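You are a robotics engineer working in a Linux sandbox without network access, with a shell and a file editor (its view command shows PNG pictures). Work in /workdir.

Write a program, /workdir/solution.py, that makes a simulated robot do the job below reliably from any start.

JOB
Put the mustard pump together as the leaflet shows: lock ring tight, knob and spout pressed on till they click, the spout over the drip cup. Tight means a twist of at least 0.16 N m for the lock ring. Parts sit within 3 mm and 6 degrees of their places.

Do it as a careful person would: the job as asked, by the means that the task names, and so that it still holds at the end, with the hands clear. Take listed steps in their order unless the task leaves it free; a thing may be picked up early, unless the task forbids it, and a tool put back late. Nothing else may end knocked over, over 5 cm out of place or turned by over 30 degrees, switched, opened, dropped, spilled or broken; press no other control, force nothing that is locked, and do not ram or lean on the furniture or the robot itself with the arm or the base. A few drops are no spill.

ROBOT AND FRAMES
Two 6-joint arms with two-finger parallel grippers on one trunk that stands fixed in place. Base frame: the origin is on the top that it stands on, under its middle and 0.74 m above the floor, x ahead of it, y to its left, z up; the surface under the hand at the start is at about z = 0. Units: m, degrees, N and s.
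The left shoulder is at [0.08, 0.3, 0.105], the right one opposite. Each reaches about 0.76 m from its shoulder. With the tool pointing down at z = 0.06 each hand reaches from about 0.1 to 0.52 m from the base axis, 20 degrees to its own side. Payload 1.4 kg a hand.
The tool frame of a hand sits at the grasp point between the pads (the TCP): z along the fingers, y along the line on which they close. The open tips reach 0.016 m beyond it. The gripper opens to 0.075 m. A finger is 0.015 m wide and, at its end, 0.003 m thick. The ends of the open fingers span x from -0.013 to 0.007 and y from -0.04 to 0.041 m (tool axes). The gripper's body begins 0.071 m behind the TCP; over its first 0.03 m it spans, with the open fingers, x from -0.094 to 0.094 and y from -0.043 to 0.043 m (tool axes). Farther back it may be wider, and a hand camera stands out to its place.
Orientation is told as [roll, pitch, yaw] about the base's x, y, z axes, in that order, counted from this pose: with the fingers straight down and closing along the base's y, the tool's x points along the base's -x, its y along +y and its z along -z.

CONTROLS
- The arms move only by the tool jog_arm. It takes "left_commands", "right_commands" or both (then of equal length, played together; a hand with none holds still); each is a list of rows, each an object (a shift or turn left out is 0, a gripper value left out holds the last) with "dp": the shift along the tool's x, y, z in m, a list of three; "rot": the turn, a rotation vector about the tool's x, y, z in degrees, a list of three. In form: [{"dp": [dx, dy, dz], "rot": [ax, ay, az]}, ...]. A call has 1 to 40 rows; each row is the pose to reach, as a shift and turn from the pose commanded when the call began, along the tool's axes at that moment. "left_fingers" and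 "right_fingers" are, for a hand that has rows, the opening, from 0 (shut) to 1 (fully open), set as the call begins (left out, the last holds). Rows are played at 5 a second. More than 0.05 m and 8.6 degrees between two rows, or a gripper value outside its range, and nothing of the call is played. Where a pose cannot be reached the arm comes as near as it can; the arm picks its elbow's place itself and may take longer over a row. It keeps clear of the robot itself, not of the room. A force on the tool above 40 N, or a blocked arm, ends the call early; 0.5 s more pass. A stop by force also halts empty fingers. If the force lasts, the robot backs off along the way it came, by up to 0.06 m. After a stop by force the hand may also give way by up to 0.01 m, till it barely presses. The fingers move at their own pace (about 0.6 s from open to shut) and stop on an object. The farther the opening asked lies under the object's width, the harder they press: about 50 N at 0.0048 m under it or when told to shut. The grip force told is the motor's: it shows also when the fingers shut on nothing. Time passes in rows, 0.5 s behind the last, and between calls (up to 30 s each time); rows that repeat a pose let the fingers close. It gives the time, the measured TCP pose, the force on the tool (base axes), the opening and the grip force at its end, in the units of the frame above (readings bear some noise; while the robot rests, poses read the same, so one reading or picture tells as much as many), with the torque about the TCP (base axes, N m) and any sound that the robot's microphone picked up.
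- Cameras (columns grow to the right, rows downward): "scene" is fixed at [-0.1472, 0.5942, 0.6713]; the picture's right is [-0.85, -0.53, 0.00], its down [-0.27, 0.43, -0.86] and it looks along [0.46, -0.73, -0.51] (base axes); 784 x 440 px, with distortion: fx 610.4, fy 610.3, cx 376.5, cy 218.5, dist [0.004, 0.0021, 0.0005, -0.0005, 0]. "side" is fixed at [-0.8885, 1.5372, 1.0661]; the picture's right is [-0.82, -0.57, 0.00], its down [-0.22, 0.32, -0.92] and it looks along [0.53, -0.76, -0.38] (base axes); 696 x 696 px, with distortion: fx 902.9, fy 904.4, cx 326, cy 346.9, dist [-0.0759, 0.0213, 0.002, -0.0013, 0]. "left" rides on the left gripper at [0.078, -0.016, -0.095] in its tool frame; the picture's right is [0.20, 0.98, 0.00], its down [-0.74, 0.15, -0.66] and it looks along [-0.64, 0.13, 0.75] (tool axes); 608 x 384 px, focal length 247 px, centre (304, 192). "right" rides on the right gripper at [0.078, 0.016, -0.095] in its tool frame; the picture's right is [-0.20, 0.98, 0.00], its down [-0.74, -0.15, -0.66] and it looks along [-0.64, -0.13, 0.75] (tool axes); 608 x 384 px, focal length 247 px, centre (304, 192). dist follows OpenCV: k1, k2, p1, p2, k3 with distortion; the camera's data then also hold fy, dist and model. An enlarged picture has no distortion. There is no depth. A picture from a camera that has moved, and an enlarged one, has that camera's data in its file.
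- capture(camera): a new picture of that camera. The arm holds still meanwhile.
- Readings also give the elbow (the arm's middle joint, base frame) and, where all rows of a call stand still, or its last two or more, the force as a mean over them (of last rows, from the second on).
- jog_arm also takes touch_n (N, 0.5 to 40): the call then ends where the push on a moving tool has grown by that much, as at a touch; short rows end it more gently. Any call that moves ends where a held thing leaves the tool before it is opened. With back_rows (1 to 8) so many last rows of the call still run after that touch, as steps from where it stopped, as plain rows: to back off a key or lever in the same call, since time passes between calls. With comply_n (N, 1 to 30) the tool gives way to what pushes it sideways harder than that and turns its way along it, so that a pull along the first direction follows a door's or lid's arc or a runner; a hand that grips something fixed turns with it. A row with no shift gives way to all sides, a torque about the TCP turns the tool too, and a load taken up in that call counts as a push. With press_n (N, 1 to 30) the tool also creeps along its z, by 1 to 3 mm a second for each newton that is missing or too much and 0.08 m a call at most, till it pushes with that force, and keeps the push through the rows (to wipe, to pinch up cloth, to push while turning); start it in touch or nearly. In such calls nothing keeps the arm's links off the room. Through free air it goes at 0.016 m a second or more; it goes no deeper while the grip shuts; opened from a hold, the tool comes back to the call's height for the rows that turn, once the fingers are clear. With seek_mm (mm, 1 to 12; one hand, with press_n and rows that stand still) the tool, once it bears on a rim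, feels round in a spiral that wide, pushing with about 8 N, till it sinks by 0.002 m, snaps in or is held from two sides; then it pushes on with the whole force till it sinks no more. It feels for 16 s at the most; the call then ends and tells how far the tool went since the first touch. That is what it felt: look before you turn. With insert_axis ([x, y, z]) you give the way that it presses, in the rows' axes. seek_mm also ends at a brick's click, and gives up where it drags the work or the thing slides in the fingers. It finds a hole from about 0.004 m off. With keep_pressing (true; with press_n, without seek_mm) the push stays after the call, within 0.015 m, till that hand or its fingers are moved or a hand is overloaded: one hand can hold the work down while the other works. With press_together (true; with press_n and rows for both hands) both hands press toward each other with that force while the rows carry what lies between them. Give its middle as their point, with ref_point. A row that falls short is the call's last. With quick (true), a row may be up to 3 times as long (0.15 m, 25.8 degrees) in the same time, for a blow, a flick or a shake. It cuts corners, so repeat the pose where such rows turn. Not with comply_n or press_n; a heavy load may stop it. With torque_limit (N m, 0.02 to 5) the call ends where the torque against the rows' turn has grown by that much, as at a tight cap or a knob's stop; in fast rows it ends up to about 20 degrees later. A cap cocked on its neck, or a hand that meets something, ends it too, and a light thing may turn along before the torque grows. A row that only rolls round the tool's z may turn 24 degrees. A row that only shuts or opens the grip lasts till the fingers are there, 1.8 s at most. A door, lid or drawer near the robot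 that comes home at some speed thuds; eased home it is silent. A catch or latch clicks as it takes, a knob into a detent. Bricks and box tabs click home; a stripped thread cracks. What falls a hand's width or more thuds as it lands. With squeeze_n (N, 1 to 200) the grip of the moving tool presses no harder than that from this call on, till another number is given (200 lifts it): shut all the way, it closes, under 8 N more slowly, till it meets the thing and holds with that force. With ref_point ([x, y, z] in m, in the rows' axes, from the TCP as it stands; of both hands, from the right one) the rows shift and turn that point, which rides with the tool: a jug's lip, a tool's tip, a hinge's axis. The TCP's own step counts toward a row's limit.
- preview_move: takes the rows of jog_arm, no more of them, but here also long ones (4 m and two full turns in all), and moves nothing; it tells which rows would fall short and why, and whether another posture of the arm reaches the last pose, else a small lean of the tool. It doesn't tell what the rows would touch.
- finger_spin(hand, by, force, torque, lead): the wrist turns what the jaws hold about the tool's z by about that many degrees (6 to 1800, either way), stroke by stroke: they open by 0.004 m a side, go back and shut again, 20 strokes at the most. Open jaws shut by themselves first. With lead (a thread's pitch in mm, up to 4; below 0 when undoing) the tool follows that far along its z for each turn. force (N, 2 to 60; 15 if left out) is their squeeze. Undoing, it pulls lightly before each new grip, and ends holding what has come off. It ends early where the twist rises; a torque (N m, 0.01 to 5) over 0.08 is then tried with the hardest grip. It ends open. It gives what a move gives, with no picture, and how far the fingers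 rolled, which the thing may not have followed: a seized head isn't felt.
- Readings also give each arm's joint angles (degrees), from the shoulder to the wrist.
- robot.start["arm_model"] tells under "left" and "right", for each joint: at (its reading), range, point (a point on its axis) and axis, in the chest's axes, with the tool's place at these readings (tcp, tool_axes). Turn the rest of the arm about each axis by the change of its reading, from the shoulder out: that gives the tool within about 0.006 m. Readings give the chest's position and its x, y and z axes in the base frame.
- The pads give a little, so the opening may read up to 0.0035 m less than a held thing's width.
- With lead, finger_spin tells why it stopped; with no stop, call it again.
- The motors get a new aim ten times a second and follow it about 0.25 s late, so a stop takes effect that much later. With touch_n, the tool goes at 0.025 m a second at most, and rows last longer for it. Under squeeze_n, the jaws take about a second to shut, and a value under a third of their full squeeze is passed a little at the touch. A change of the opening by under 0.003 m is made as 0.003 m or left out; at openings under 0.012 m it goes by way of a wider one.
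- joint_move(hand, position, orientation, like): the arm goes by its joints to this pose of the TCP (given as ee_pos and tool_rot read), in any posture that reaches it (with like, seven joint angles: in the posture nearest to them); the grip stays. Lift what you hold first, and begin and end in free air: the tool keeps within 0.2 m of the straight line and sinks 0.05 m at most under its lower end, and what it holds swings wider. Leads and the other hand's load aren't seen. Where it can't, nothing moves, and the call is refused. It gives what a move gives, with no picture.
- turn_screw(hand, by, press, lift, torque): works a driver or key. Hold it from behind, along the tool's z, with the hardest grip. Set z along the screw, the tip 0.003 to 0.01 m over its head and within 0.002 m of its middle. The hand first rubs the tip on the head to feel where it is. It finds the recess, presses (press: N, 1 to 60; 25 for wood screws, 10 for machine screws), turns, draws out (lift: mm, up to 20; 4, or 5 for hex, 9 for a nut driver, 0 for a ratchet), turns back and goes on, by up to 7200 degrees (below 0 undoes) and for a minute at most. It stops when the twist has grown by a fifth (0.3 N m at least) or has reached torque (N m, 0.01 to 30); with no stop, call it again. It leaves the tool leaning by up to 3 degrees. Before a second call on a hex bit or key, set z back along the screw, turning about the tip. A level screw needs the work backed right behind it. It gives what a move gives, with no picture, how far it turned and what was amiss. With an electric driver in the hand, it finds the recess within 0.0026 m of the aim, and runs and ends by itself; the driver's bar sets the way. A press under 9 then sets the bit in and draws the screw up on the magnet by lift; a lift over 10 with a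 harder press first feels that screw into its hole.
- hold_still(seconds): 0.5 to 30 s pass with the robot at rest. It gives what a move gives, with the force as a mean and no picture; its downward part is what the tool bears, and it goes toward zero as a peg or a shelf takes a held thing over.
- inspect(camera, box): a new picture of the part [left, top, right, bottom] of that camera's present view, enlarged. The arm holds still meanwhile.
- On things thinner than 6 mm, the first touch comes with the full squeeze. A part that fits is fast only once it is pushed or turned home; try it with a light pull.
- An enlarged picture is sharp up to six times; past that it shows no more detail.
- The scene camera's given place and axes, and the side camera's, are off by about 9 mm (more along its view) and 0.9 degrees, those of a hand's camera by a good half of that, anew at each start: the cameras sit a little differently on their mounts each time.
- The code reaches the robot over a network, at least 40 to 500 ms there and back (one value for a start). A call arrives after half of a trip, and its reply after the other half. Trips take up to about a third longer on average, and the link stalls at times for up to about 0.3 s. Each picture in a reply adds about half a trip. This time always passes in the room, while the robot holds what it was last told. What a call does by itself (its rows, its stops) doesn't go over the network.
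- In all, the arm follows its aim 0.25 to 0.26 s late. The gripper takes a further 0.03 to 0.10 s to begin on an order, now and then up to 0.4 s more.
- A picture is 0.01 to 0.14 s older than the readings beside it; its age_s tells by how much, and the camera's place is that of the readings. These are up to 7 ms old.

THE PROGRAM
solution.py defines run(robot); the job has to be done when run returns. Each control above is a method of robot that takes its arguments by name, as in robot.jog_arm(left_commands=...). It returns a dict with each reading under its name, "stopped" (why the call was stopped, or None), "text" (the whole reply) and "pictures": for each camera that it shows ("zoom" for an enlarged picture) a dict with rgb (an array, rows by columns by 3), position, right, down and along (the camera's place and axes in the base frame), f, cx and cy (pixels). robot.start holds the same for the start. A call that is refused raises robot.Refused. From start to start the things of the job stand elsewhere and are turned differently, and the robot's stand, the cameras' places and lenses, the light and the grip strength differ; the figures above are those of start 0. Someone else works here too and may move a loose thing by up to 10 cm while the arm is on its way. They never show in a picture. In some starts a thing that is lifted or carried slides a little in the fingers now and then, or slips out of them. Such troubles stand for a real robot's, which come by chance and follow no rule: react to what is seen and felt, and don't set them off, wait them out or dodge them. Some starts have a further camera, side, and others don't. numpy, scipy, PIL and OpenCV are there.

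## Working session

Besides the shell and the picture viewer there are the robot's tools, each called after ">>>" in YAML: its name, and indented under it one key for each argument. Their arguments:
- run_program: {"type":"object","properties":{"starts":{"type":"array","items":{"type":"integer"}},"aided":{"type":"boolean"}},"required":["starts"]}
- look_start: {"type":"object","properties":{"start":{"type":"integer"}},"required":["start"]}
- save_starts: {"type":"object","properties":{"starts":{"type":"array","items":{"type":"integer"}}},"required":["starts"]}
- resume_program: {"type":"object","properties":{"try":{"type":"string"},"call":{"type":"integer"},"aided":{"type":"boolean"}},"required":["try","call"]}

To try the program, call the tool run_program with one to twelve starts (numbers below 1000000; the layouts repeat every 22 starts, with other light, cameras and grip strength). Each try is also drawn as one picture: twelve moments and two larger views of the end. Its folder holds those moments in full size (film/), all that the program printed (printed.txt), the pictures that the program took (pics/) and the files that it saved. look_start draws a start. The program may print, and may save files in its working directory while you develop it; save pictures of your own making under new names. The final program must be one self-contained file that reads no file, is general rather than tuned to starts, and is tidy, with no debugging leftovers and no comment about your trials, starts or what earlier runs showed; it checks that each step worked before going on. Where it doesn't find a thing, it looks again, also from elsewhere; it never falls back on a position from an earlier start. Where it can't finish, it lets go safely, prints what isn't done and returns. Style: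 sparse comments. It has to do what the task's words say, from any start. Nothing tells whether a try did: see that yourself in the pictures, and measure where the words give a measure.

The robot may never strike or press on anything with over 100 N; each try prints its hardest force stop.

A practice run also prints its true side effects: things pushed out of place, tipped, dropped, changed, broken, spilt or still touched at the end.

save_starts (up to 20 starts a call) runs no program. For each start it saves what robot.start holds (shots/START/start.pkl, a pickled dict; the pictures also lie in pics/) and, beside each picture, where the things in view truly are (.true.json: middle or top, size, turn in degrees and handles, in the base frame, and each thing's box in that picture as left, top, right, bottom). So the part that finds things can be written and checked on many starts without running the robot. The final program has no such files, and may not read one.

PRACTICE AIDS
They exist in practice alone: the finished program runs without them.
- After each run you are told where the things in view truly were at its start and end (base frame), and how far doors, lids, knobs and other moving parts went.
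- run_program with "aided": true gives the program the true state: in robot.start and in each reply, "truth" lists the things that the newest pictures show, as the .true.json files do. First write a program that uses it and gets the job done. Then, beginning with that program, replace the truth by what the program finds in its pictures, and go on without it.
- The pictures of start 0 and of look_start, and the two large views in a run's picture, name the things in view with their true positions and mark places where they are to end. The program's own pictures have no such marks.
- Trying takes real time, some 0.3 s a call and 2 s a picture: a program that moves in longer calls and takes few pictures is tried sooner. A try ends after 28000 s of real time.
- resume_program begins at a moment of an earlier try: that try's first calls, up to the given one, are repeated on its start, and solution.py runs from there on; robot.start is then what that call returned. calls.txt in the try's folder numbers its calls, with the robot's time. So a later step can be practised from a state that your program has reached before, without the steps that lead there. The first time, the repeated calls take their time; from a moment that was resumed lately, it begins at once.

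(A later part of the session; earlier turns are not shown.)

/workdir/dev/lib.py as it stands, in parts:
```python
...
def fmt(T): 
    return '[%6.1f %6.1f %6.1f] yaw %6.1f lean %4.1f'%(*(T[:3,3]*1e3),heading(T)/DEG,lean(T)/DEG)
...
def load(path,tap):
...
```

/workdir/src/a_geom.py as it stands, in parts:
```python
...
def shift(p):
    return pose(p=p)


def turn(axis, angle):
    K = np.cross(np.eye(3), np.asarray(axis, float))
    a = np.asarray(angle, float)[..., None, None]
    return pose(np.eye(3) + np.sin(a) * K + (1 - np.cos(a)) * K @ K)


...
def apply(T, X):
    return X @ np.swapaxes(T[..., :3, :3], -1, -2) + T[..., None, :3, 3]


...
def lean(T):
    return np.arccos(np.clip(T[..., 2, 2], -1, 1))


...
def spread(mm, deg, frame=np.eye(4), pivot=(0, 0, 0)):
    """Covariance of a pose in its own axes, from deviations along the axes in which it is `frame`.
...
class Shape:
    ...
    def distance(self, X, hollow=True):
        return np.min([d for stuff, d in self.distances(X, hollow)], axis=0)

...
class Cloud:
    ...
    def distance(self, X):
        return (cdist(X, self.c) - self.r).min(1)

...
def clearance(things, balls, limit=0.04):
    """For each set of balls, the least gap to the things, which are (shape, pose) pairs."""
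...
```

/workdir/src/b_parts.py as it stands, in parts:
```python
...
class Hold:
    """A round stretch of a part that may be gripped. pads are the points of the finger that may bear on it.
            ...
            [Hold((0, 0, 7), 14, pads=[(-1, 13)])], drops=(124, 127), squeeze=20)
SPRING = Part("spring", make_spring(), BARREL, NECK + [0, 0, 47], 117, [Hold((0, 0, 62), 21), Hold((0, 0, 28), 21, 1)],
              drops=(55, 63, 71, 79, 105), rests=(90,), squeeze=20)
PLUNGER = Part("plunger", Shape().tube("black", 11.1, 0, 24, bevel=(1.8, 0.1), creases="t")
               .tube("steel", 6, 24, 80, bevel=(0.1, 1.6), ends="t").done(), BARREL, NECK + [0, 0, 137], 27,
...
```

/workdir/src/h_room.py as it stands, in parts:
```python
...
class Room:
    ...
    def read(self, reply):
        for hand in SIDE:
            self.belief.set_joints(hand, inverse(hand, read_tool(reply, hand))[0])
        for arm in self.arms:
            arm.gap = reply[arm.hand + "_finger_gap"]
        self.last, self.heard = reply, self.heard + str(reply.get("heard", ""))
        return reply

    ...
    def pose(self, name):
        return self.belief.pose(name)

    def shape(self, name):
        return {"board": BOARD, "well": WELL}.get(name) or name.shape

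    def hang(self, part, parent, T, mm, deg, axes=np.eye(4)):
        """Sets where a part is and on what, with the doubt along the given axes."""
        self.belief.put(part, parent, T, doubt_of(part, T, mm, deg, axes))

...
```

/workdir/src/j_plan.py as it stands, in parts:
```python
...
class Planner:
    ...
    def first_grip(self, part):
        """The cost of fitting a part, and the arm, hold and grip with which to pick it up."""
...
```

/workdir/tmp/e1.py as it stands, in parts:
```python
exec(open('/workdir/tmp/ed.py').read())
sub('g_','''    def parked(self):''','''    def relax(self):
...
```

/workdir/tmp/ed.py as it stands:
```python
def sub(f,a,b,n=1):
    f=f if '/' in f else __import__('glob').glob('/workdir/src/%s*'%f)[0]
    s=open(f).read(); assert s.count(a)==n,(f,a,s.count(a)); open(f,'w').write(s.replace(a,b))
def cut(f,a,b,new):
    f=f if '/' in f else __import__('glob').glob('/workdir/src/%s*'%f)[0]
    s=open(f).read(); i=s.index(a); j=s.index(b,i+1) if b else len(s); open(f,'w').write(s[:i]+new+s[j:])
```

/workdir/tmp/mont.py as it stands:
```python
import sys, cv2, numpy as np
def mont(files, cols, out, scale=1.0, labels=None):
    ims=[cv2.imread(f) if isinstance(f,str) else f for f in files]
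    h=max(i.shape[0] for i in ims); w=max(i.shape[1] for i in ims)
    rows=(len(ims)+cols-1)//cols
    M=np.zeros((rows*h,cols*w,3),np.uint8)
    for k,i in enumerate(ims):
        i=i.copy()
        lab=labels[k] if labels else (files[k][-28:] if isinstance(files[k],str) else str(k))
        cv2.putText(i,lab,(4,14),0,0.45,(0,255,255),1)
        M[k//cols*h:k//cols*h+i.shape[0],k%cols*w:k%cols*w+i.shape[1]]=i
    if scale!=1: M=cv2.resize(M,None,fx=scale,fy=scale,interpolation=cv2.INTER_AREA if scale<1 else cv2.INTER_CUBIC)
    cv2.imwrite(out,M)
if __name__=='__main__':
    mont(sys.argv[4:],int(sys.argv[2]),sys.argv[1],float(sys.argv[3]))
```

```bash
cd /workdir && cat dev/lib.py | cut -c1-220; cat src/d_hand.py; grep -n "def clearance" -A22 src/*.py
```

```text
import os; os.environ.setdefault("OPENBLAS_NUM_THREADS","1")
import glob,sys,pickle,json,os,time
sys.path.insert(0,'/workdir/tmp')
from mont import mont
for _f in sorted(glob.glob('/workdir/src/*.py')): exec(compile(open(_f).read(),_f,'exec'))
np.set_printoptions(precision=2,suppress=True,linewidth=170)
def draw(pic,items,things=(),gamma=.8,scale=1,crop=None,pad=25):
    im=(255*(pic.levels[0][...,::-1]/255)**gamma).astype(np.uint8).copy()
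    o=np.zeros(2); us=[outline_in(pic,s,T,things,700) for s,T in items]
    if crop:
        U=np.vstack([u[0] for u in us])
        if len(U)<3: return np.zeros((crop,crop,3),np.uint8)
        c=(U.min(0)+U.max(0))/2; h=(U.max(0)-U.min(0)).max()/2+pad; scale=crop/2/h; o=c-h
    size=(crop,crop) if crop else tuple((pic.size*scale).astype(int))
    im=cv2.warpAffine(im,np.array([[scale,0,-o[0]*scale],[0,scale,-o[1]*scale]]),size,flags=cv2.INTER_CUBIC)
    for u,n,st,J in us:
        for p,s in zip((u-o)*scale,st): cv2.circle(im,(int(round(p[0])),int(round(p[1]))),1 if scale>1.5 else 0,(0,255,0) if s>=0 else (255,0,255),-1)
    return im
def fmt(T): 
    return '[%6.1f %6.1f %6.1f] yaw %6.1f lean %4.1f'%(*(T[:3,3]*1e3),heading(T)/DEG,lean(T)/DEG)
TN={'drip cup':'drip cup','lid':'pump lid','barrel':'pump barrel','ball':'valve ball','plunger':'pump plunger','lock ring':'lock ring','knob':'pump knob','spout':'pump spout','spring':'pump spring'}
class Tap:
    """dev wrapper of the robot: logs calls, keeps the newest truth"""
    def __init__(s,robot):
        s.robot=robot; s.start=robot.start; s.truth={t['name']:t for t in robot.start.get('truth',[])}; s.n=0; s.clock=0; s.last=robot.start
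        s.obs=[]; s.Refused=robot.Refused; s.f=open('log.txt','w'); s.t0=time.process_time()
    def log(s,*a):
        if s.obs: o=s.obs; s.obs=[]; s.log(' obs',' | '.join(o))
        print('#%d t%.0f c%.0f'%(s.n,s.clock,time.process_time()-s.t0),*a,file=s.f,flush=True)
    def __getattr__(s,k):
        def call(**kw):
            try: r=getattr(s.robot,k)(**kw); s.n+=1
            except s.Refused as e: s.log('REFUSED',k,e); raise
            for t in r.get('truth') or []: s.truth[t['name']]=t
            if 'clock' in r: s.clock=r['clock']; s.last=r
            if r.get('stopped'): s.log('STOPPED',r['stopped'][:90])
            for l in r.get('text','').split('\n'):
                if 'out of reach' in l: s.log('REACH',l[50:200])
            for key in r:
                if 'sound' in key or 'hear' in key: s.log('SOUND',key,r[key])
            return r
        return call
def instrument(tap,save=False):
    global fit_pose
    orig=Room.observe
    def observe(self,pic,name,*a,**k):
        T0=self.pose(name); fit=orig(self,pic,name,*a,**k); nm=getattr(name,'name',name); c=self.shape(name).centre
        d=(apply(fit.T,c[None])-apply(T0,c[None]))[0]*1e3
        if fit.count: tap.obs.append('%s:%s %.2f%s/%d %.1f'%(pic.camera[0],nm[-5:],fit.score,'' if fit.good else '!',fit.count,length(d)))
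        if save and fit.count and (nm not in('well','board') or save>1): cv2.imwrite('o%03d_%s_%s.jpg'%(tap.n,pic.camera[0],nm.replace(' ','')),draw(pic,[(self.shape(name),self.pose(name))],self.screens(name,*k.get('with
        return fit
    Room.observe=observe
def slim(p): return dict(on_board=getattr(p,'on_board',None),data=p.data,T=p.T,camera=p.camera,blockers=[('c',np.c_[s.c,s.r],B) if isinstance(s,Cloud) else ('s',[FINGERS[1],FINGERS[-1],PALM].index(s),B) for s,B in p.bloc
def fat(d):
    p=Picture(d['data'],d['T'],[(Cloud(b[1]) if b[0]=='c' else (FINGERS[1],FINGERS[-1],PALM)[b[1]],b[2]) for b in d['blockers'] if isinstance(b,tuple)]); p.camera=d['camera']; p.grey=d['grey']; p.on_board=d.get('on_board
import copyreg
def _part(n): return next(p for p in PARTS if p.name==n)
class _P(pickle.Pickler):
    def persistent_id(s,o):
        if isinstance(o,Part): return ('p',o.name)
        if isinstance(o,Hold): return next(('h',p.name,p.holds.index(o)) for p in PARTS if o in p.holds)
        if isinstance(o,Tap): return ('t',)
        if isinstance(o,Cloud): return ('c',np.c_[o.c,o.r])
        if o is LEAFLET or o is LEAFLET_ANYWHERE: return ('l',o is LEAFLET)
        if isinstance(o,Picture): return ('pic',slim(o) if hasattr(o,'camera') else dict(data=o.data,T=o.T,camera=None,blockers=[],grey=o.grey))
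        if isinstance(o,(Job,Room,Arm,Belief,Planner)) : return None
def save(job,name):
    objs=dict(job=job.__dict__.copy(),room=job.room.__dict__.copy(),belief=job.room.belief.__dict__,arms=[a.__dict__.copy() for a in job.room.arms])
    for k in ('room','plan','finder'): objs['job'].pop(k,None)
    for k in ('belief','arms','robot'): objs['room'].pop(k)
    objs['room']['last']={k:v for k,v in job.room.last.items() if k!='pictures'}
    for a in objs['arms']: a.pop('room')
    objs['n']=job.room.robot.n; objs['truth']=job.room.robot.truth
    _P(open(name+'.pkl','wb')).dump(objs); job.room.robot.log('SAVED',name)
def load(path,tap):
    class U(pickle.Unpickler):
        def persistent_load(s,i): return _part(i[1]) if i[0]=='p' else _part(i[1]).holds[i[2]] if i[0]=='h' else fat(i[1]) if i[0]=='pic' else Cloud(i[1]) if i[0]=='c' else (LEAFLET_ANYWHERE,LEAFLET)[i[1]] if i[0]=='l' e
    o=U(open(path,'rb')).load(); job=Job.__new__(Job); room=Room.__new__(Room); b=Belief(); b.__dict__.update(o['belief'])
    for h in SIDE:
        if (h,'flex') not in b.slots: b.renew((h,'flex'),np.diag(JOINT_FLEX**2))
    room.heard=''; room.wary=False; room.leaflet=(LEAFLET_ANYWHERE,LEAFLET_AT); room.cloths=[]; room.__dict__.update(o['room'],belief=b,robot=tap,arms=[])
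    for a in o['arms']: arm=Arm.__new__(Arm); arm.__dict__.update(dict(adrift=True,bend=np.zeros(6),offset=np.zeros(6),lead=np.zeros(6),friction=FRICTION),**a); arm.room=room; room.arms.append(arm)
    job.snapped=[]; job.__dict__.update(o['job'],room=room,plan=Planner(room))
    if 'Finder' in globals(): job.finder=Finder(room)
    if tap is not None: tap.n=o['n']; tap.truth=o['truth']; room.last=tap.start if 'right_ee_pos' in tap.start else room.last
    return job
def wrapm(cls,name,before=None,after=None):
    orig=getattr(cls,name)
    def f(self,*a,**k):
        if before: before(self,*a,**k)
        r=orig(self,*a,**k)
        if after: after(self,r,*a,**k)
        return r
    setattr(cls,name,f)
def trace(tap):
    L=tap.log
    wrapm(Arm,'settle',after=lambda s,r,T,*a,**k: L(' settle',s.hand[0],(s.tool()-T)[:3,3]*1e3,'off',(s.offset/DEG).round(1),*(('dq',((s.q-s.aim)/DEG).round(1),'q',(s.q/DEG).round(),tap.last.get(s.hand+'_ft_force')) if r
    wrapm(Arm,'glide',after=lambda s,r,T,*a,**k: sys._getframe(2).f_code.co_name!='settle' and L(' glide',s.hand[0],'z %.1f'%(T[2,3]*1e3),(s.tool()-T)[:3,3]*1e3,'F',tap.last.get(s.hand+'_ft_force'),'T',tap.last.get(s.han
    wrapm(Arm,'travel',after=lambda s,r,q,*a,**k: L(' travel',s.hand[0],np.round(q/DEG).astype(int),(s.tool()-s.tool(q))[:3,3]*1e3))
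    wrapm(Arm,'grip',after=lambda s,r,*a,**k: L(' grip',s.hand[0],'%.1f'%(s.gap*1e3),tap.last.get(s.hand+'_gripper_force')))
    wrapm(Room,'hang',before=lambda s,p,par,T,*a,**k: sys._getframe(2).f_code.co_name=='catch_slip' and L(' SLIP',(T-s.pose(p))[:3,3]*1e3,(lambda v:'%.2f/%d %.2f/%d ev %.0f'%(v['same'].score,v['same'].count,v['slid'].sco
    wrapm(Job,'lower',before=lambda s,a,p,t,e: L(' lower aside %.1f h %.1f end %.1f'%(s.aside(p)*1e3,s.height(p)*1e3,e*1e3)),after=lambda s,r,a,p,t,e: L(' lowered',r,'aside %.1f h %.1f'%(s.aside(p)*1e3,s.height(p)*1e3)))
    def gt(s,p):
        t=tap.truth.get(TN[p.name]); w=tap.truth.get('mustard well')
        return t and w and 'truth %s yaw %s tilt %s well %s %s'%(t['centre'],t['yaw'],t['tilt'],w['centre'][:2],w['yaw'])
    wrapm(Job,'fit',before=lambda s,p: L('=====',p.name),after=lambda s,r,p: (L('DONE',p.name,fmt(inv(s.room.pose('well'))@s.room.pose(p)),gt(s,p)),save(s,'s_'+p.name.replace(' ',''))))
    wrapm(Job,'recover',before=lambda s,p,e: L('TROUBLE',type(e).__name__,e,gt(s,p)))
    wrapm(Job,'grasp',before=lambda s,a,p,h,G: L('GRASP',p.name,a.hand,p.holds.index(h),'tilt %.0f'%(np.arccos(-(s.room.pose(p)@G)[2,2])/DEG),fmt(s.room.pose(p))))
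    wrapm(Job,'pick',after=lambda s,r,p: save(s,'s_held%d'%tap.n))
    wrapm(Belief,'widen',before=lambda s,a,b,f: tap.obs.append('WIDEN'))
    wrapm(Job,'peer_in',after=lambda s,r,a,p: L('PEER',p.name,r))
    wrapm(Job,'sits',after=lambda s,r,p: s.over_pump(p) and L('SITS',r,'aside %.1f h %.1f'%(s.aside(p)*1e3,s.height(p)*1e3)))
    wrapm(Planner,'onward',after=lambda s,r,a,p,h,G,leeway=0: leeway and L('ONWARD',r[1],'%.1f'%r[0]))
    wrapm(Finder,'look_closer',after=lambda s,r,p,spot: L('CLOSER',p.name,r))
    wrapm(Finder,'search',after=lambda s,r,parts,*a: L('FOUND',[(p.name[-4:],(s.room.pose(p)[:3]@np.r_[p.shape.centre,1]*1e3).round().astype(int).tolist(),round(lean(s.room.pose(p))/DEG)) for p in parts if p in s.room.be
def from_truth(job,tap,p):
    room=job.room; t=tap.truth[TN[p.name]]; off=room.pose('board')[:3,3]-np.r_[tap.truth['blue drying board']['centre'][:2],0]
    T=shift(np.array(t['centre'])+off)@turn(EZ,(t['yaw']+90)*DEG)@shift(-p.shape.centre); room.hang(p,'board',T,(2,2,.4),(.3,.3,2)); tap.log('TRUTH',p.name,t)

def devrun(robot,resume=None,parts=None,pics=True):
    tap=Tap(robot); instrument(tap,pics); trace(tap); job=load(resume,tap) if resume else Job(tap)
    try:
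        if not resume: job.take_stock(); save(job,'s_found')
        for part in parts or PARTS:
            if part not in job.seated: job.fit(part)
    except (Failed,robot.Refused) as e: print('Gave up:',e); tap.log('GAVE UP',e)
    job.withdraw(); tap.log('END',[p.name for p in PARTS if p not in job.seated]); print('left',[p.name for p in PARTS if p not in job.seated])


def finger_thickness(z):
    return np.interp(z, [-70, -48, -13, 16], [24, 21, 6.4, 2.5])


def finger_back(z):
    return np.interp(z, [-70, -62, -52, -30, 13, 16], [-95, -95, -65, -44, -10, -7])


def make_finger(side):
    s = Shape()
    for lo, hi in ((-13, 16), (-48, -13), (-70, -48)):
        s.block("other", [(x, side * y, z) for z in (lo, hi) for x in (6.5, finger_back(z))
                          for y in (0, finger_thickness(z))])
    return s.done()


def make_open_fingers():
    """The lines of the open fingers that a hand's camera sees against the room."""
    s = Shape()
    corners = np.array([(4.7, 0, 15.8), (6.2, 1.85, 14), (6.6, 6.4, -13), (7, 20.7, -48), (-7, -0.5, 14.2), (-43.7, 1, -30)])
    for side in (1, -1):
        V = (corners + [0, 37.5, 0]) * [1, side, 1]
        for a, b, outward, n in ((1, 2, side * EY, 14), (2, 3, side * EY, 16), (4, 5, -EX, 20), (0, 1, EZ, 3),
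                                 (0, 4, unit(EZ - side * EY), 5)):
            s.wire("black", np.linspace(V[a], V[b], n + 1), outward=outward, half_arc=np.pi / 2)
    return s.done()


def finger_points():
    """Points on one finger: x, y from its pad, z, and the room that each should keep."""
    out = [(finger_back(z), z) for z in (-28, -38, -50, -53, -58, -60, -62)]
    for z in (16, 12, 7, 1, -6, -14, -23, -33, -44, -55, -66):
        out += [(x, z) for x in np.linspace(6, finger_back(z), int((6 - finger_back(z)) / (6 + (16 - z) * 0.16)) + 2)]
    return np.array([(x, y, z, 0.3 + (16 - z) * 0.065) for x, z in out for y in (0, finger_thickness(z))]) * MM


FINGERS = {side: make_finger(side) for side in (1, -1)}
OPEN_FINGERS, FINGER_POINTS = make_open_fingers(), finger_points()
PALM = slab((-95, -46, -92), (7, 46, -66))
BODY_BALLS = np.array(
    [(x, y, -79, 18) for x in (-84, -58, -32, -6) for y in (-33, -11, 11, 33)]
    + [(-82, 0, -102, 22)] + [(-44, 0, z, 38) for z in (-110, -140, -170)]
    + [(x, 0, -119 + 0.1 * x, 14) for x in (0, 20, 40, 60)] + [(85, 0, -105, 24)], float) * MM
ROUGH_FINGER = np.array([(0, 1, 9, 10), (-7, 3, -6, 15), (-4, 7, -28, 15), (-27, 5, -26, 15), (-8, 10, -52, 20),
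                         (-36, 10, -50, 20), (-62, 10, -62, 18)], float) * MM
BASE = Shape().box("other", (-50, -100, 0), (50, 100, 15), edges=False).tube("other", 55, 0, 140, ends="").done()
MAST = Shape().tube("other", 52, 0, 70, ends="").tube("other", 35, 0, 700, axis=(-0.3, 0, 1), ends="").done()
FIXTURES = [(TABLE, np.eye(4)), (MAST, np.eye(4)), (BASE, shift([0.06, 0.3, 0])), (BASE, shift([0.06, -0.3, 0]))]
GUARDS = [(Shape().tube("other", 78, 0, 160, ends="").done(), shift([0.06, y, 0])) for y in (0.3, -0.3)]


def finger_balls(gap, fine=True):
    one = (FINGER_POINTS if fine else ROUGH_FINGER) + [0, gap / 2, 0, 0]
    return np.vstack([one, one * [1, -1, 1, 1]])


def hand_balls(hand, gap, fine=True):
    body = BODY_BALLS.copy()
    body[-5:, 1] = -SIDE[hand] * np.linspace(0.004, 0.017, 5)
    return np.vstack([finger_balls(gap, fine), body])


def arm_balls(hand, q):
    shoulder, elbow, pitch, yaw, tool = links(hand, q)
    return np.concatenate([
        moved(shoulder, np.array([[0, 0, 0.14, 0.05], [0, 0, 0.2, 0.055], [0, 0, 0.26, 0.06]])),
        moved(elbow, np.array([[x, 0, 0.06, r] for x, r in ((0.03, 0.06), (0.09, 0.05), (0.15, 0.045), (0.2, 0.045))])),
        moved(pitch, np.array([[0, 0, 0, 0.052], [0.05, 0, -0.074, 0.045], [0.075, 0, -0.074, 0.045]]))], -2)
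src/a_geom.py:309:def clearance(things, balls, limit=0.04):
src/a_geom.py-310-    """For each set of balls, the least gap to the things, which are (shape, pose) pairs."""
src/a_geom.py-311-    gap = np.full(len(balls), limit)
src/a_geom.py-312-    middle = balls[:, ::4, :3].mean(1)
src/a_geom.py-313-    extent = (length(balls[..., :3] - middle[:, None]) + balls[..., 3]).max(1) + limit
src/a_geom.py-314-    beyond = lambda shape, Y: np.maximum(shape.lo - Y, Y - shape.hi).max(-1)
src/a_geom.py-315-    for shape, T in things:
src/a_geom.py-316-        sets = np.flatnonzero((beyond(shape, (middle - T[:3, 3]) @ T[:3, :3]) < extent) & (gap > -0.015))
src/a_geom.py-317-        Y, r = (balls[sets, :, :3] - T[:3, 3]) @ T[:3, :3], balls[sets, :, 3]
src/a_geom.py-318-        near = beyond(shape, Y) - r < gap[sets, None]
src/a_geom.py-319-        if near.any():
src/a_geom.py-320-            np.minimum.at(gap, sets[near.nonzero()[0]], shape.distance(Y[near]) - r[near])
src/a_geom.py-321-    return gap
```

```bash
cd /workdir && cat > tmp/q1.py <<'E'
exec(open('/workdir/dev/lib.py').read())
job=load('runs/054_start29/cj581.pkl',None) if False else None
import glob
print([f for f in sorted(glob.glob('runs/054_start29/*.pkl')) if 'cj' not in f])
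job=load('runs/053_start29/s_ball.pkl',None)
room=job.room
print(fmt(room.pose('board')),fmt(room.pose('well')))
B=room.pose('board')
for at in ((-85,125,0),SPRING_HOLDER,BALL_STAND,SPOUT_HOLDER,(95,-120,0)): print(at,apply(B,np.array([at])*MM))
E
python3 tmp/q1.py; cat runs/054_start29/printed.txt | head; python3 tmp/mont.py tmp/m.jpg 2 1 runs/054_start29/pics/58[3-6]_*.png runs/054_start29/pics/590_*.png
```

```text
['runs/054_start29/cu1007.pkl', 'runs/054_start29/cu1014.pkl', 'runs/054_start29/cu1039.pkl', 'runs/054_start29/cu1050.pkl', 'runs/054_start29/cu1058.pkl', 'runs/054_start29/cu1067.pkl', 'runs/054_start29/cu1114.pkl', 'runs/054_start29/cu1123.pkl', 'runs/054_start29/cu1132.pkl', 'runs/054_start29/cu1158.pkl', 'runs/054_start29/cu1167.pkl', 'runs/054_start29/cu1176.pkl', 'runs/054_start29/cu1201.pkl', 'runs/054_start29/cu1208.pkl', 'runs/054_start29/cu1217.pkl', 'runs/054_start29/cu1226.pkl', 'runs/054_start29/cu1272.pkl', 'runs/054_start29/cu1282.pkl', 'runs/054_start29/cu1291.pkl', 'runs/054_start29/cu1316.pkl', 'runs/054_start29/cu1325.pkl', 'runs/054_start29/cu1334.pkl', 'runs/054_start29/cu1358.pkl', 'runs/054_start29/cu1367.pkl', 'runs/054_start29/cu1379.pkl', 'runs/054_start29/cu1388.pkl', 'runs/054_start29/cu1437.pkl', 'runs/054_start29/cu1446.pkl', 'runs/054_start29/cu1455.pkl', 'runs/054_start29/cu1480.pkl', 'runs/054_start29/cu1493.pkl', 'runs/054_start29/cu1502.pkl', 'runs/054_start29/cu1526.pkl', 'runs/054_start29/cu1535.pkl', 'runs/054_start29/cu1544.pkl', 'runs/054_start29/cu1553.pkl', 'runs/054_start29/cu1601.pkl', 'runs/054_start29/cu1610.pkl', 'runs/054_start29/cu1619.pkl', 'runs/054_start29/cu1644.pkl', 'runs/054_start29/cu1653.pkl', 'runs/054_start29/cu1662.pkl', 'runs/054_start29/cu1686.pkl', 'runs/054_start29/cu1694.pkl', 'runs/054_start29/cu1703.pkl',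 'runs/054_start29/cu1712.pkl', 'runs/054_start29/cu1762.pkl', 'runs/054_start29/cu1771.pkl', 'runs/054_start29/cu1784.pkl', 'runs/054_start29/cu1810.pkl', 'runs/054_start29/cu1849.pkl', 'runs/054_start29/cu1885.pkl', 'runs/054_start29/cu581.pkl', 'runs/054_start29/cu630.pkl', 'runs/054_start29/cu639.pkl', 'runs/054_start29/cu648.pkl', 'runs/054_start29/cu673.pkl', 'runs/054_start29/cu682.pkl', 'runs/054_start29/cu691.pkl', 'runs/054_start29/cu717.pkl', 'runs/054_start29/cu727.pkl', 'runs/054_start29/cu736.pkl', 'runs/054_start29/cu745.pkl', 'runs/054_start29/cu795.pkl', 'runs/054_start29/cu803.pkl', 'runs/054_start29/cu812.pkl', 'runs/054_start29/cu838.pkl', 'runs/054_start29/cu847.pkl', 'runs/054_start29/cu856.pkl', 'runs/054_start29/cu879.pkl', 'runs/054_start29/cu888.pkl', 'runs/054_start29/cu897.pkl', 'runs/054_start29/cu906.pkl', 'runs/054_start29/cu954.pkl', 'runs/054_start29/cu963.pkl', 'runs/054_start29/cu972.pkl', 'runs/054_start29/cu996.pkl', 'runs/054_start29/s_held1897.pkl', 'runs/054_start29/s_spring.pkl']
[ 373.9 -150.2    0.1] yaw    0.1 lean  0.0 [ 429.8 -136.8   12.0] yaw  -14.9 lean  0.1
(-85, 125, 0) [[ 0.29 -0.03  0.  ]]
(15, 125, 0) [[ 0.39 -0.03  0.  ]]
(-85, -115, 0) [[ 0.29 -0.27  0.  ]]
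(45, -170, 0) [[ 0.42 -0.32  0.  ]]
(95, -120, 0) [[ 0.47 -0.27  0.  ]][ WARN:0@0.007] global loadsave.cpp:275 findDecoder imread_('runs/054_start29/pics/58[3-6]_*.png'): can't open/read file: check file path/integrity
[ WARN:0@0.007] global loadsave.cpp:275 findDecoder imread_('runs/054_start29/pics/590_*.png'): can't open/read file: check file path/integrity
Traceback (most recent call last):
  File "/workdir/tmp/mont.py", line 15, in <module>
    mont(sys.argv[4:],int(sys.argv[2]),sys.argv[1],float(sys.argv[3]))
    ~~~~^^^^^^^^^^^^^^^^^^^^^^^^^^^^^^^^^^^^^^^^^^^^^^^^^^^^^^^^^^^^^^
  File "/workdir/tmp/mont.py", line 4, in mont
    h=max(i.shape[0] for i in ims); w=max(i.shape[1] for i in ims)
  File "/workdir/tmp/mont.py", line 4, in <genexpr>
    h=max(i.shape[0] for i in ims); w=max(i.shape[1] for i in ims)
          ^^^^^^^
AttributeError: 'NoneType' object has no attribute 'shape'
```

View /workdir/tmp/m.jpg

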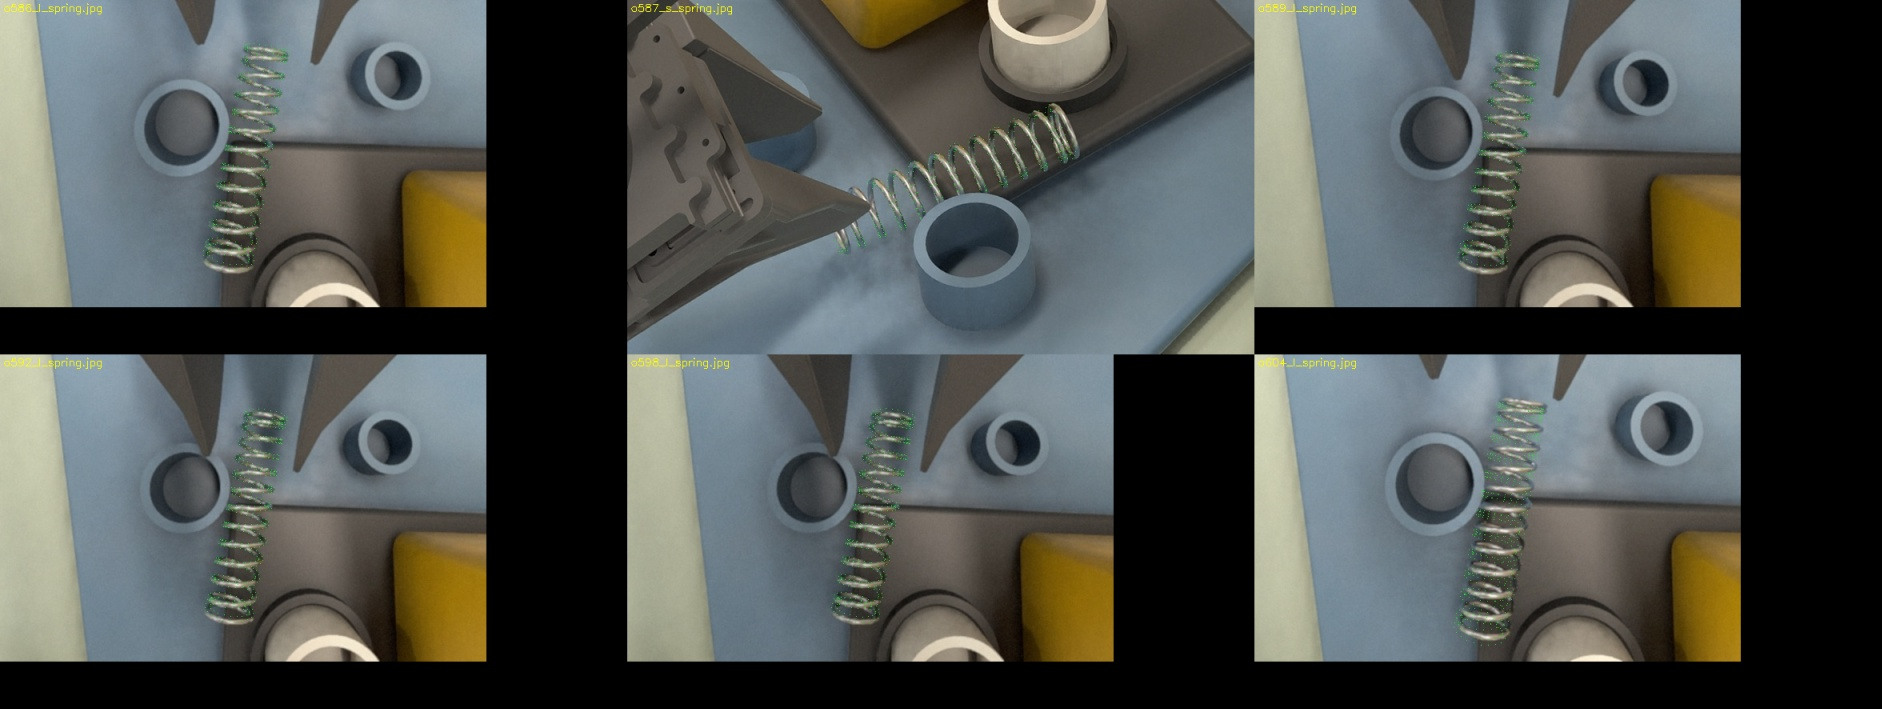

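```bash
cd /workdir && sed -n 95,321p src/a_geom.py
```

```text
def about(point, T):
    return shift(point) @ T @ shift(-np.asarray(point))


def swing(a, b):
    """The least rotation that takes direction a to direction b."""
    axis = np.cross(a, b)
    return turn(unit(axis) if length(axis) > 1e-9 else EX, np.arctan2(length(axis), a @ b))


def lean(T):
    return np.arccos(np.clip(T[..., 2, 2], -1, 1))


def heading(T):
    return np.arctan2(T[..., 1, 0] - T[..., 0, 1], T[..., 0, 0] + T[..., 1, 1])


def wrap(a):
    return (a + np.pi) % (2 * np.pi) - np.pi


def spread(mm, deg, frame=np.eye(4), pivot=(0, 0, 0)):
    """Covariance of a pose in its own axes, from deviations along the axes in which it is `frame`.

    The turns are about pivot, a point in its own axes."""
    s = np.r_[np.ones(3) * mm * MM, np.ones(3) * deg * DEG]
    A = np.kron(np.eye(2), frame[:3, :3].T)
    A[:3, 3:] = np.cross(np.eye(3), np.array(pivot, float)) @ A[3:, 3:]
    return A @ np.diag(s ** 2) @ A.T


# ---------------------------------------------------------------- shapes

class Shape:
    """A rigid thing made of tubes and convex blocks, with its edges. Sizes are given in mm."""

    def __init__(self, opaque=True):
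        self.tubes, self.blocks, self.rims, self.corners, self.opaque = [], [], [], [], opaque

    def rim(self, stuff, centre, tangent, radius, middle, half_arc, crease):
        """Samples of a rounded edge whose normals lie within half_arc of middle."""
        one = np.ones((len(centre), 1))
        self.rims.append(np.hstack([centre, tangent * one, middle * one,
                                    one * [radius, np.cos(half_arc), crease, STUFFS.index(stuff)]]))

    def ridge(self, stuff, r, z, first, last, crease=False, bevel=0.1, T=np.eye(4)):
        """A circular edge whose normals rise from first to last degrees."""
        a, rise = np.linspace(0, 2 * np.pi, int(np.clip(3 * r, 24, 64)), endpoint=False), (first + last) / 2 * DEG
        out, along = np.c_[np.cos(a), np.sin(a), 0 * a], np.c_[-np.sin(a), np.cos(a), 0 * a]
        self.rim(stuff, apply(T, (out * r + EZ * z) * MM), along @ T[:3, :3].T, bevel * MM,
                 (out * np.cos(rise) + EZ * np.sin(rise)) @ T[:3, :3].T, abs(last - first) / 2 * DEG, crease)
        return self

    def tube(self, stuff, r, z0, z1, bore=0, at=(0, 0, 0), axis=EZ, bevel=(0.1, 0.1), creases="", ends="bt", sides=True):
        T = shift(np.array(at) * MM) @ swing(EZ, unit(np.array(axis, float)))
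        r, z0, z1, bore, low, high = np.array([r, z0, z1, bore, *bevel]) * MM
        self.tubes.append((inv(T), r, z0, z1, bore, max(low, high), stuff))
        self.corners.append(apply(T, np.array([[x, y, z] for x in (-r, r) for y in (-r, r) for z in (z0, z1)])))
        for end, z, up, b in (("b", z0, -1, low), ("t", z1, 1, high)):
            if end in ends:
                self.ridge(stuff, (r - b) / MM, (z - up * b) / MM, 0, 90 * up, end in creases, b / MM, T)
                if bore:
                    self.ridge(stuff, bore / MM + 0.1, z / MM - 0.1 * up, 90 * up, 180 * up, end.upper() in creases, 0.1, T)
        R = T[:3, :3]
        n = int((z1 - z0 - low - high) / (2 * MM) + 0.5)
        if n > 0 and sides:
            z = np.linspace(z0 + low, z1 - high, 2 * n + 1)[1::2]
            self.rim(stuff, apply(T, np.outer(z, EZ)), R[:, 2], r, R[:, 0], np.pi, False)
        return self

    def ball(self, stuff, r, at):
        k = np.arange(50) + 0.5
        tangents = unit(np.c_[np.cos(2.4 * k), np.sin(2.4 * k), np.tan(np.arcsin(k / 50))])
        self.rim(stuff, np.tile(np.array(at) * MM, (50, 1)), tangents, r * MM, EZ, np.pi, False)
        return self.tube(stuff, r, -r, r, at=at, bevel=(r, r), ends="")

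    def wire(self, stuff, points, r=0.01, outward=EZ, half_arc=np.pi):
        points = np.array(points, float) * MM
        self.rim(stuff, (points[1:] + points[:-1]) / 2, unit(np.diff(points, axis=0)), r * MM, outward, half_arc, False)
        self.corners.append(points)
        return self

    def block(self, stuff, points):
        points = np.array(points, float) * MM
        planes = np.unique(ConvexHull(points).equations.round(7), axis=0)
        self.blocks.append((planes, 0.0, stuff))
        self.corners.append(points)
        return self

    def box(self, stuff, lo, hi, bevel=0.4, upright=None, creases=False, step=3, edges=True, solid=True):
        """upright is the radius of the four standing edges, where it differs from bevel."""
        lo, hi, b = np.array(lo) * MM, np.array(hi) * MM, bevel * MM
        u = b if upright is None else upright * MM
        if solid:
            self.blocks.append((np.vstack([np.c_[np.eye(3), -hi], np.c_[-np.eye(3), lo]]), max(b, u), stuff))
            self.corners.append(np.array([lo, hi]))
        for k in range(3 if edges else 0):
            rho, gap = (u, b) if k == 2 else (b, u)
            n = max(int((hi[k] - lo[k] - 2 * gap) / (step * MM)), 1)
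            for si in (-1, 1):
                for sj in (-1, 1):
                    side = np.insert([si, sj], k, 0)
                    c = np.tile((lo + hi) / 2 + side * ((hi - lo) / 2 - rho), (n, 1))
                    c[:, k] = np.linspace(lo[k] + gap, hi[k] - gap, 2 * n + 1)[1::2]
                    self.rim(stuff, c, np.eye(3)[k], rho, unit(side), np.pi / 4, creases)
        return self

    def done(self):
        corners = np.vstack(self.corners)
        self.lo, self.hi = corners.min(0), corners.max(0)
        self.centre, self.radius = (self.lo + self.hi) / 2, length(self.hi - self.lo) / 2
        self.edges = np.vstack(self.rims) if self.rims else np.zeros((0, 13))
        return self

    def distances(self, X, hollow=True):
        for T, r, z0, z1, bore, bevel, stuff in self.tubes:
            Y = X @ T[:3, :3].T + T[:3, 3]
            rho = np.hypot(Y[..., 0], Y[..., 1])
            a = np.maximum(rho - r, bore - rho) if bore and hollow else rho - r
            b = np.maximum(z0 - Y[..., 2], Y[..., 2] - z1)
            yield stuff, np.hypot(np.maximum(a, 0), np.maximum(b, 0)) + np.minimum(np.maximum(a, b), 0)
        for planes, bevel, stuff in self.blocks:
            d = X @ planes[:, :3].T + planes[:, 3]
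            yield stuff, (length(np.maximum(d, 0)) + np.minimum(d.max(-1), 0) if bevel else d.max(-1))

    def distance(self, X, hollow=True):
        return np.min([d for stuff, d in self.distances(X, hollow)], axis=0)

    def skin(self, count):
        """Points of the surface: the outermost in many directions, and others spread between them."""
        rng = np.random.default_rng(0)
        X = rng.uniform(self.lo - MM, self.hi + MM, (40000, 3))
        X = X[np.abs(self.distance(X, False)) < 0.3 * MM]
        chosen = list(np.unique((X / (self.hi - self.lo) @ rng.normal(size=(3, count * 2 // 3))).argmax(0)))
        while len(chosen) < count:
            chosen.append(cdist(X, X[chosen]).min(1).argmax())
        return X[rng.permutation(chosen)]

    def hides(self, X, eye, grow=0.0):
        """Whether the shape lies between each point of X and the eye."""
        hidden = np.zeros(len(X), bool)
        ray = eye - X
        t = np.clip(((self.centre - X) * ray).sum(1) / (ray * ray).sum(1), 0, 1)
        near = length(X + t[:, None] * ray - self.centre) < self.radius + grow
        if not (near.any() and self.opaque):
            return hidden
        X, ray = X[near], ray[near]
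        hit = np.zeros(len(X), bool)
        for planes, bevel, stuff in self.blocks:
            d = planes[:, :3] @ X.T + planes[:, 3:] + 0.3 * bevel + 0.2 * MM - grow
            rate = planes[:, :3] @ ray.T + 1e-12
            t = -d / rate
            hit |= np.where(rate < 0, t, 0).max(0).clip(0) < np.where(rate > 0, t, 1).min(0).clip(None, 1)
        for T, r, z0, z1, bore, bevel, stuff in self.tubes:
            Y, v, m = apply(T, X), ray @ T[:3, :3].T + 1e-12, 0.3 * bevel + 0.2 * MM - grow
            ta, tb = (z0 + m - Y[:, 2]) / v[:, 2], (z1 - m - Y[:, 2]) / v[:, 2]
            vv = v[:, 0] ** 2 + v[:, 1] ** 2
            mid = -(Y[:, 0] * v[:, 0] + Y[:, 1] * v[:, 1]) / vv
            miss = Y[:, 0] ** 2 + Y[:, 1] ** 2 - mid ** 2 * vv
            half = np.sqrt(np.maximum((r - m) ** 2 - miss, 0) / vv)
            t0 = np.maximum(np.minimum(ta, tb), mid - half).clip(0)
            t1 = np.minimum(np.maximum(ta, tb), mid + half).clip(None, 1)
            inner = np.sqrt(np.maximum((bore + m) ** 2 - miss, 0) / vv) if bore else 0
            hit |= (t0 < t1) & ((t0 < mid - inner) | (t1 > mid + inner))
        hidden[near] = hit
        return hidden

    def outline(self, eye, most=400):
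        """Points of the visible outline and creases, with their outward directions and their stuff."""
        E = self.edges
        c, t, m, rho, arc = E[:, :3], E[:, 3:6], E[:, 6:9], E[:, 9:10], E[:, 10]
        v = eye - c
        v -= t * (v * t).sum(1, keepdims=True)
        s = np.minimum(rho / (length(v)[:, None] + 1e-9), 0.9)
        v = unit(v)
        side = np.cross(t, v)
        found = []
        for sign in (1, -1):
            n = sign * side * np.sqrt(1 - s * s) + v * s
            found.append(np.c_[c + rho * n, n, E[:, 12]][(n * m).sum(1) >= arc - 1e-9])
        crease = (E[:, 11] > 0) & ((m * v).sum(1) > 0.78)
        found.append(np.c_[c + rho * m, side, -np.ones(len(c))][crease])
        P = np.vstack(found)
        if len(P) > most:
            P = P[np.linspace(0, len(P) - 1, most).astype(int)]
        P = P[~self.hides(P[:, :3] + 0.3 * MM * P[:, 3:6] * (P[:, 6:] >= 0), eye)]
        return P[:, :3], P[:, 3:6], P[:, 6].astype(int)


class Cloud:
    """A thing made of balls: rows of centre and radius."""

    def __init__(self, balls):
        self.c, self.r = balls[:, :3], balls[:, 3]
        self.lo, self.hi = (self.c - self.r[:, None]).min(0), (self.c + self.r[:, None]).max(0)

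    def distance(self, X):
        return (cdist(X, self.c) - self.r).min(1)

    def hides(self, X, eye, grow=0.0):
        ray, c = X - eye, self.c - eye
        far = (ray * ray).sum(1)[:, None]
        along = ray @ c.T
        t = np.clip(along / far, 0, 1)
        return (t * t * far - 2 * t * along + (c * c).sum(1) < (self.r + grow) ** 2).any(1)


def moved(T, balls):
    X = apply(T, balls[:, :3])
    return np.concatenate([X, np.broadcast_to(balls[:, 3:], X.shape[:-1] + (1,))], -1)


def clearance(things, balls, limit=0.04):
    """For each set of balls, the least gap to the things, which are (shape, pose) pairs."""
    gap = np.full(len(balls), limit)
    middle = balls[:, ::4, :3].mean(1)
    extent = (length(balls[..., :3] - middle[:, None]) + balls[..., 3]).max(1) + limit
    beyond = lambda shape, Y: np.maximum(shape.lo - Y, Y - shape.hi).max(-1)
    for shape, T in things:
        sets = np.flatnonzero((beyond(shape, (middle - T[:3, 3]) @ T[:3, :3]) < extent) & (gap > -0.015))
        Y, r = (balls[sets, :, :3] - T[:3, 3]) @ T[:3, :3], balls[sets, :, 3]
        near = beyond(shape, Y) - r < gap[sets, None]
        if near.any():
            np.minimum.at(gap, sets[near.nonzero()[0]], shape.distance(Y[near]) - r[near])
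    return gap
```

```bash
cd /workdir && grep -n "clearance(" src/*.py | cut -c1-190; cp -r src tmp/src_054
```

```text
src/a_geom.py:309:def clearance(things, balls, limit=0.04):
src/g_motion.py:74:        return np.min([clearance(things, hand), clearance(things, arm), clearance(GUARDS, rough), own], axis=0)
src/i_find.py:154:        gap = clearance(supports, moved(Ts, part.balls), 0.02)
src/i_find.py:219:                for T in Ts[clearance(room.solids(part), moved(raised(Ts, 0.007), part.balls)) > -0.005]:
src/j_plan.py:18:    free = clearance(itself, moved(tried, hand_balls("left", hold.width + 4 * MM)), 0.001) > 0
src/j_plan.py:20:        free[free] = clearance(itself, moved(drawn_back(tried[free], back), hand_balls("left", hold.open)), 0.003) > 0.002
src/j_plan.py:51:        cost[ok] += 2 * ramp(clearance([(WELL, np.eye(4))], moved(near[:, 0], back), 0.012), 0.012, 0)
src/j_plan.py:96:            cost[k[clearance(things, moved(raised(tools[k], drop), finger_balls(hold.width)), 0.002) < 0.001 - leeway]] = np.inf
src/j_plan.py:134:                gap = clearance(giver, moved(drawn_back(H[ok], back), hand_balls(taker.hand, other.open)), 0.03)
src/j_plan.py:159:        return T[clearance(room.things(part), moved(T, wide), 0.003) > 0.002][:150] @ posture
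src/j_plan.py:173:                        ok = clearance([(TABLE, np.eye(4))], moved(rest(part, tilt) @ G, hand_balls(arm.hand, hold.open))) > -TOUCH
src/k_job.py:156:        if clearance(arm.solids(), taking[None])[0] > 4 * MM:
```

```bash
cd /workdir && cat > tmp/q2.py <<'E'
exec(open('/workdir/dev/lib.py').read())
import time
job=load('runs/053_start29/s_ball.pkl',None)
room=job.room
room.belief.put('well','board',shift([.397,-.133,.012])@turn(EZ,-15*DEG),spread(1,1))
room.belief.put('well','board',shift([.4298,-.1368,.012])@turn(EZ,-15*DEG),spread(1,1))
for org,yaw in (((296.9,-81.6,34.4),157.2),((331.9,.5,34.8),-23.5)):
    T=shift(np.array(org)*MM)@turn(EZ,yaw*DEG)@turn(EX,90*DEG)
    print(apply(T,SPRING.shape.centre[None]))
    room.hang(SPRING,'board',T,1,1)
    for job.plan.leeway in (0,.002,.004):
        t=time.time(); c,*g=job.plan.first_grip(SPRING)
        print(job.plan.leeway,round(c,1),g and (g[0].hand,SPRING.holds.index(g[1]),(T@g[2])[:3,3],np.arccos(-(T@g[2])[2,2])/DEG),round(time.time()-t,1))
E
python3 tmp/q2.py
python3 - <<'E'
exec(open('/workdir/tmp/ed.py').read())
sub('a_','def clearance(things, balls, limit=0.04):','def clearance(things, balls, limit=0.04, hollow=True):')
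sub('a_','shape.distance(Y[near]) - r[near])','shape.distance(Y[near], hollow) - r[near])')
sub('a_','    def distance(self, X):\n        return (cdist','    def distance(self, X, hollow=True):\n        return (cdist')
sub('g_','np.min([clearance(things, hand), clearance','np.min([clearance(things, hand, hollow=not fine), clearance')
E
echo solid; python3 tmp/q2.py
python3 - <<'E'
exec(open('/workdir/tmp/ed.py').read())
sub('b_','''NECK + [0, 0, 47], 117, [Hold((0, 0, 62), 21), Hold((0, 0, 28), 21, 1)],
''','''NECK + [0, 0, 47], 117,
              [Hold((0, 0, 62), 21), Hold((0, 0, 28), 21, 1), Hold((0, 0, 78), 21, 2.5), Hold((0, 0, 12), 21, 2, final=False)],
''')
E
echo more; python3 tmp/q2.py
```

```text
[[ 0.31 -0.04  0.03]]
0 inf [] 1.2
0.002 5.6 ('left', 0, array([ 0.32, -0.02,  0.04]), np.float64(35.531347762804174)) 3.2
0.004 5.6 ('left', 0, array([ 0.32, -0.02,  0.04]), np.float64(56.17415502943029)) 4.4
[[ 0.31 -0.04  0.03]]
0 inf [] 1.1
0.002 6.3 ('left', 0, array([ 0.3 , -0.06,  0.04]), np.float64(48.43923742984066)) 3.1
0.004 6.1 ('right', 0, array([ 0.3 , -0.06,  0.04]), np.float64(55.10679365539603)) 4.5
solid
[[ 0.31 -0.04  0.03]]
0 inf [] 1.1
0.002 9.5 ('left', 1, array([ 0.31, -0.05,  0.05]), np.float64(17.963860129831343)) 6.7
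0.004 5.7 ('left', 0, array([ 0.32, -0.02,  0.04]), np.float64(31.474948889185477)) 3.0
[[ 0.31 -0.04  0.03]]
0 inf [] 1.1
0.002 6.3 ('left', 0, array([ 0.3 , -0.06,  0.04]), np.float64(48.43923742984066)) 2.2
0.004 6.1 ('right', 0, array([ 0.3 , -0.06,  0.04]), np.float64(55.10679365539603)) 2.8
more
[[ 0.31 -0.04  0.03]]
0 6.7 ('left', 2, array([ 0.32, -0.  ,  0.04]), np.float64(44.94925363407582)) 3.1
0.002 6.7 ('left', 2, array([ 0.32, -0.  ,  0.04]), np.float64(44.94925363407582)) 4.8
0.004 5.7 ('left', 0, array([ 0.32, -0.02,  0.04]), np.float64(31.474948889185477)) 5.5
[[ 0.31 -0.04  0.03]]
0 7.6 ('left', 2, array([ 0.29, -0.07,  0.04]), np.float64(40.58066916322584)) 3.0
0.002 6.3 ('left', 0, array([ 0.3 , -0.06,  0.04]), np.float64(48.43923742984066)) 4.9
0.004 6.1 ('right', 0, array([ 0.3 , -0.06,  0.04]), np.float64(55.10679365539603)) 6.1
```

```bash
cd /workdir && cat runs/054_start29/solution.py | head -30; head -3 runs/054_start29/calls.txt; head -5 runs/054_start29/log.txt | cut -c1-200; cat > tmp/q3.py <<'E'
exec(open('/workdir/dev/lib.py').read())
import time
for f in sorted(glob.glob('runs/04[679]*/s_ball.pkl')+glob.glob('runs/050*/s_ball.pkl')):
    job=load(f,None); room=job.room
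    if SPRING not in room.belief: continue
    T=room.pose(SPRING); t=time.time(); c,*g=job.plan.first_grip(SPRING)
    print(f[5:18],round(lean(T)/DEG),round(c,1),g and (g[0].hand,SPRING.holds.index(g[1]),round(np.arccos(-(T@g[2])[2,2])/DEG)),round(time.time()-t,1))
E
python3 tmp/q3.py; for f in runs/04[679]*/log.txt runs/050*/log.txt; do grep -H "GRASP spring" $f | cut -c1-100; done
```

```text
exec(open('/workdir/dev/lib.py').read())
def run(robot):
    tap=Tap(robot); instrument(tap,True); trace(tap); job=load('/workdir/runs/053_start29/s_held432.pkl',tap)
    room=job.room; room.read(robot.start); tap.n=571
    for a in room.arms: a.held=None; a.adrift=True; a.aim=a.q
    room.forget(SPRING)
    wrapm(Finder,'confirm',after=lambda s,r,p,t,T,pics: tap.log('CONF',t,'%.2f %d'%(r.score,r.count),fmt(r.T)))
    def cu(s,r,p,pts): _P(open('cu%d.pkl'%tap.n,'wb')).dump(r); save(job,'cj%d'%tap.n)
    wrapm(Finder,'close_ups',after=cu)
    job.finder.look_on_well(SPRING)
    tap.log('RES',SPRING in room.belief and fmt(room.pose(SPRING)))
    if SPRING in room.belief: job.fit(SPRING)
    job.withdraw()
1 0.9 s joint_move
2 7.6 s jog_arm
3 8.7 s joint_move
#573 t1396 c0  travel r [20  6 87 82 75 58] [2.77 0.89 0.8 ]
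#576 t1401 c1  obs r:well 0.61/237 1.7 | r:board 0.80/297 1.2 | r:well 0.58/236 0.3
#576 t1401 c1  travel r [ 0  4 95 83 56 54] [-2.03 -0.17 -2.54]
#579 t1406 c1  obs r:well 0.55/255 1.6 | r:board 0.80/263 0.3 | r:well 0.55/255 0.1
#579 t1406 c1  travel r [30 -1 88 82 86 99] [ 0.03  0.08 -2.48]
047_start112/ 0 2.1 ('right', 0, 38) 4.6
047_start122/ 0 2.2 ('right', 0, 37) 5.1
049_start135/ 0 2.8 ('left', 0, 45) 4.2
049_start140/ 0 2.6 ('right', 0, 38) 4.3
049_start141/ 0 2.8 ('right', 0, 37) 4.9
049_start142/ 0 2.9 ('right', 0, 37) 5.2
050_start156/ 0 2.3 ('right', 0, 38) 4.7
050_start157/ 0 2.8 ('left', 0, 45) 4.5
050_start171/ 0 2.7 ('right', 0, 37) 5.4
050_start175/ 0 2.6 ('right', 0, 37) 4.6
050_start177/ 0 2.6 ('right', 0, 37) 3.7
050_start180/ 0 2.7 ('right', 0, 37) 5.2
runs/047_start112/log.txt:#198 t407 c53 GRASP spring right 0 tilt 38 [ 390.0 -124.7   12.6] yaw  -89
runs/047_start122/log.txt:#398 t973 c90 GRASP spring right 0 tilt 37 [ 355.6 -130.4   12.1] yaw  -90
runs/049_start135/log.txt:#207 t402 c45 GRASP spring left 0 tilt 45 [ 393.6   69.1   11.7] yaw   90.
runs/049_start140/log.txt:#175 t413 c50 GRASP spring right 0 tilt 38 [ 394.8  -81.0   11.8] yaw  -89
runs/049_start141/log.txt:#275 t588 c72 GRASP spring right 0 tilt 37 [ 348.1  -93.0   12.2] yaw  177
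runs/049_start142/log.txt:#190 t416 c53 GRASP spring right 0 tilt 37 [ 329.7  -92.2   12.5] yaw  -91
runs/050_start156/log.txt:#224 t527 c53 GRASP spring right 0 tilt 38 [ 388.2 -123.4   12.2] yaw -179
runs/050_start157/log.txt:#206 t451 c49 GRASP spring left 0 tilt 45 [ 395.4   66.2   12.1] yaw   89.
runs/050_start171/log.txt:#278 t673 c62 GRASP spring right 0 tilt 37 [ 394.5  -29.6   12.1] yaw    0
runs/050_start175/log.txt:#197 t464 c50 GRASP spring right 0 tilt 37 [ 390.6  -83.8   12.6] yaw   88
runs/050_start177/log.txt:#179 t402 c46 GRASP spring right 0 tilt 37 [ 391.9  -86.1   12.1] yaw   88
runs/050_start180/log.txt:#201 t414 c53 GRASP spring right 0 tilt 37 [ 351.1  -81.0   12.0] yaw  179
```

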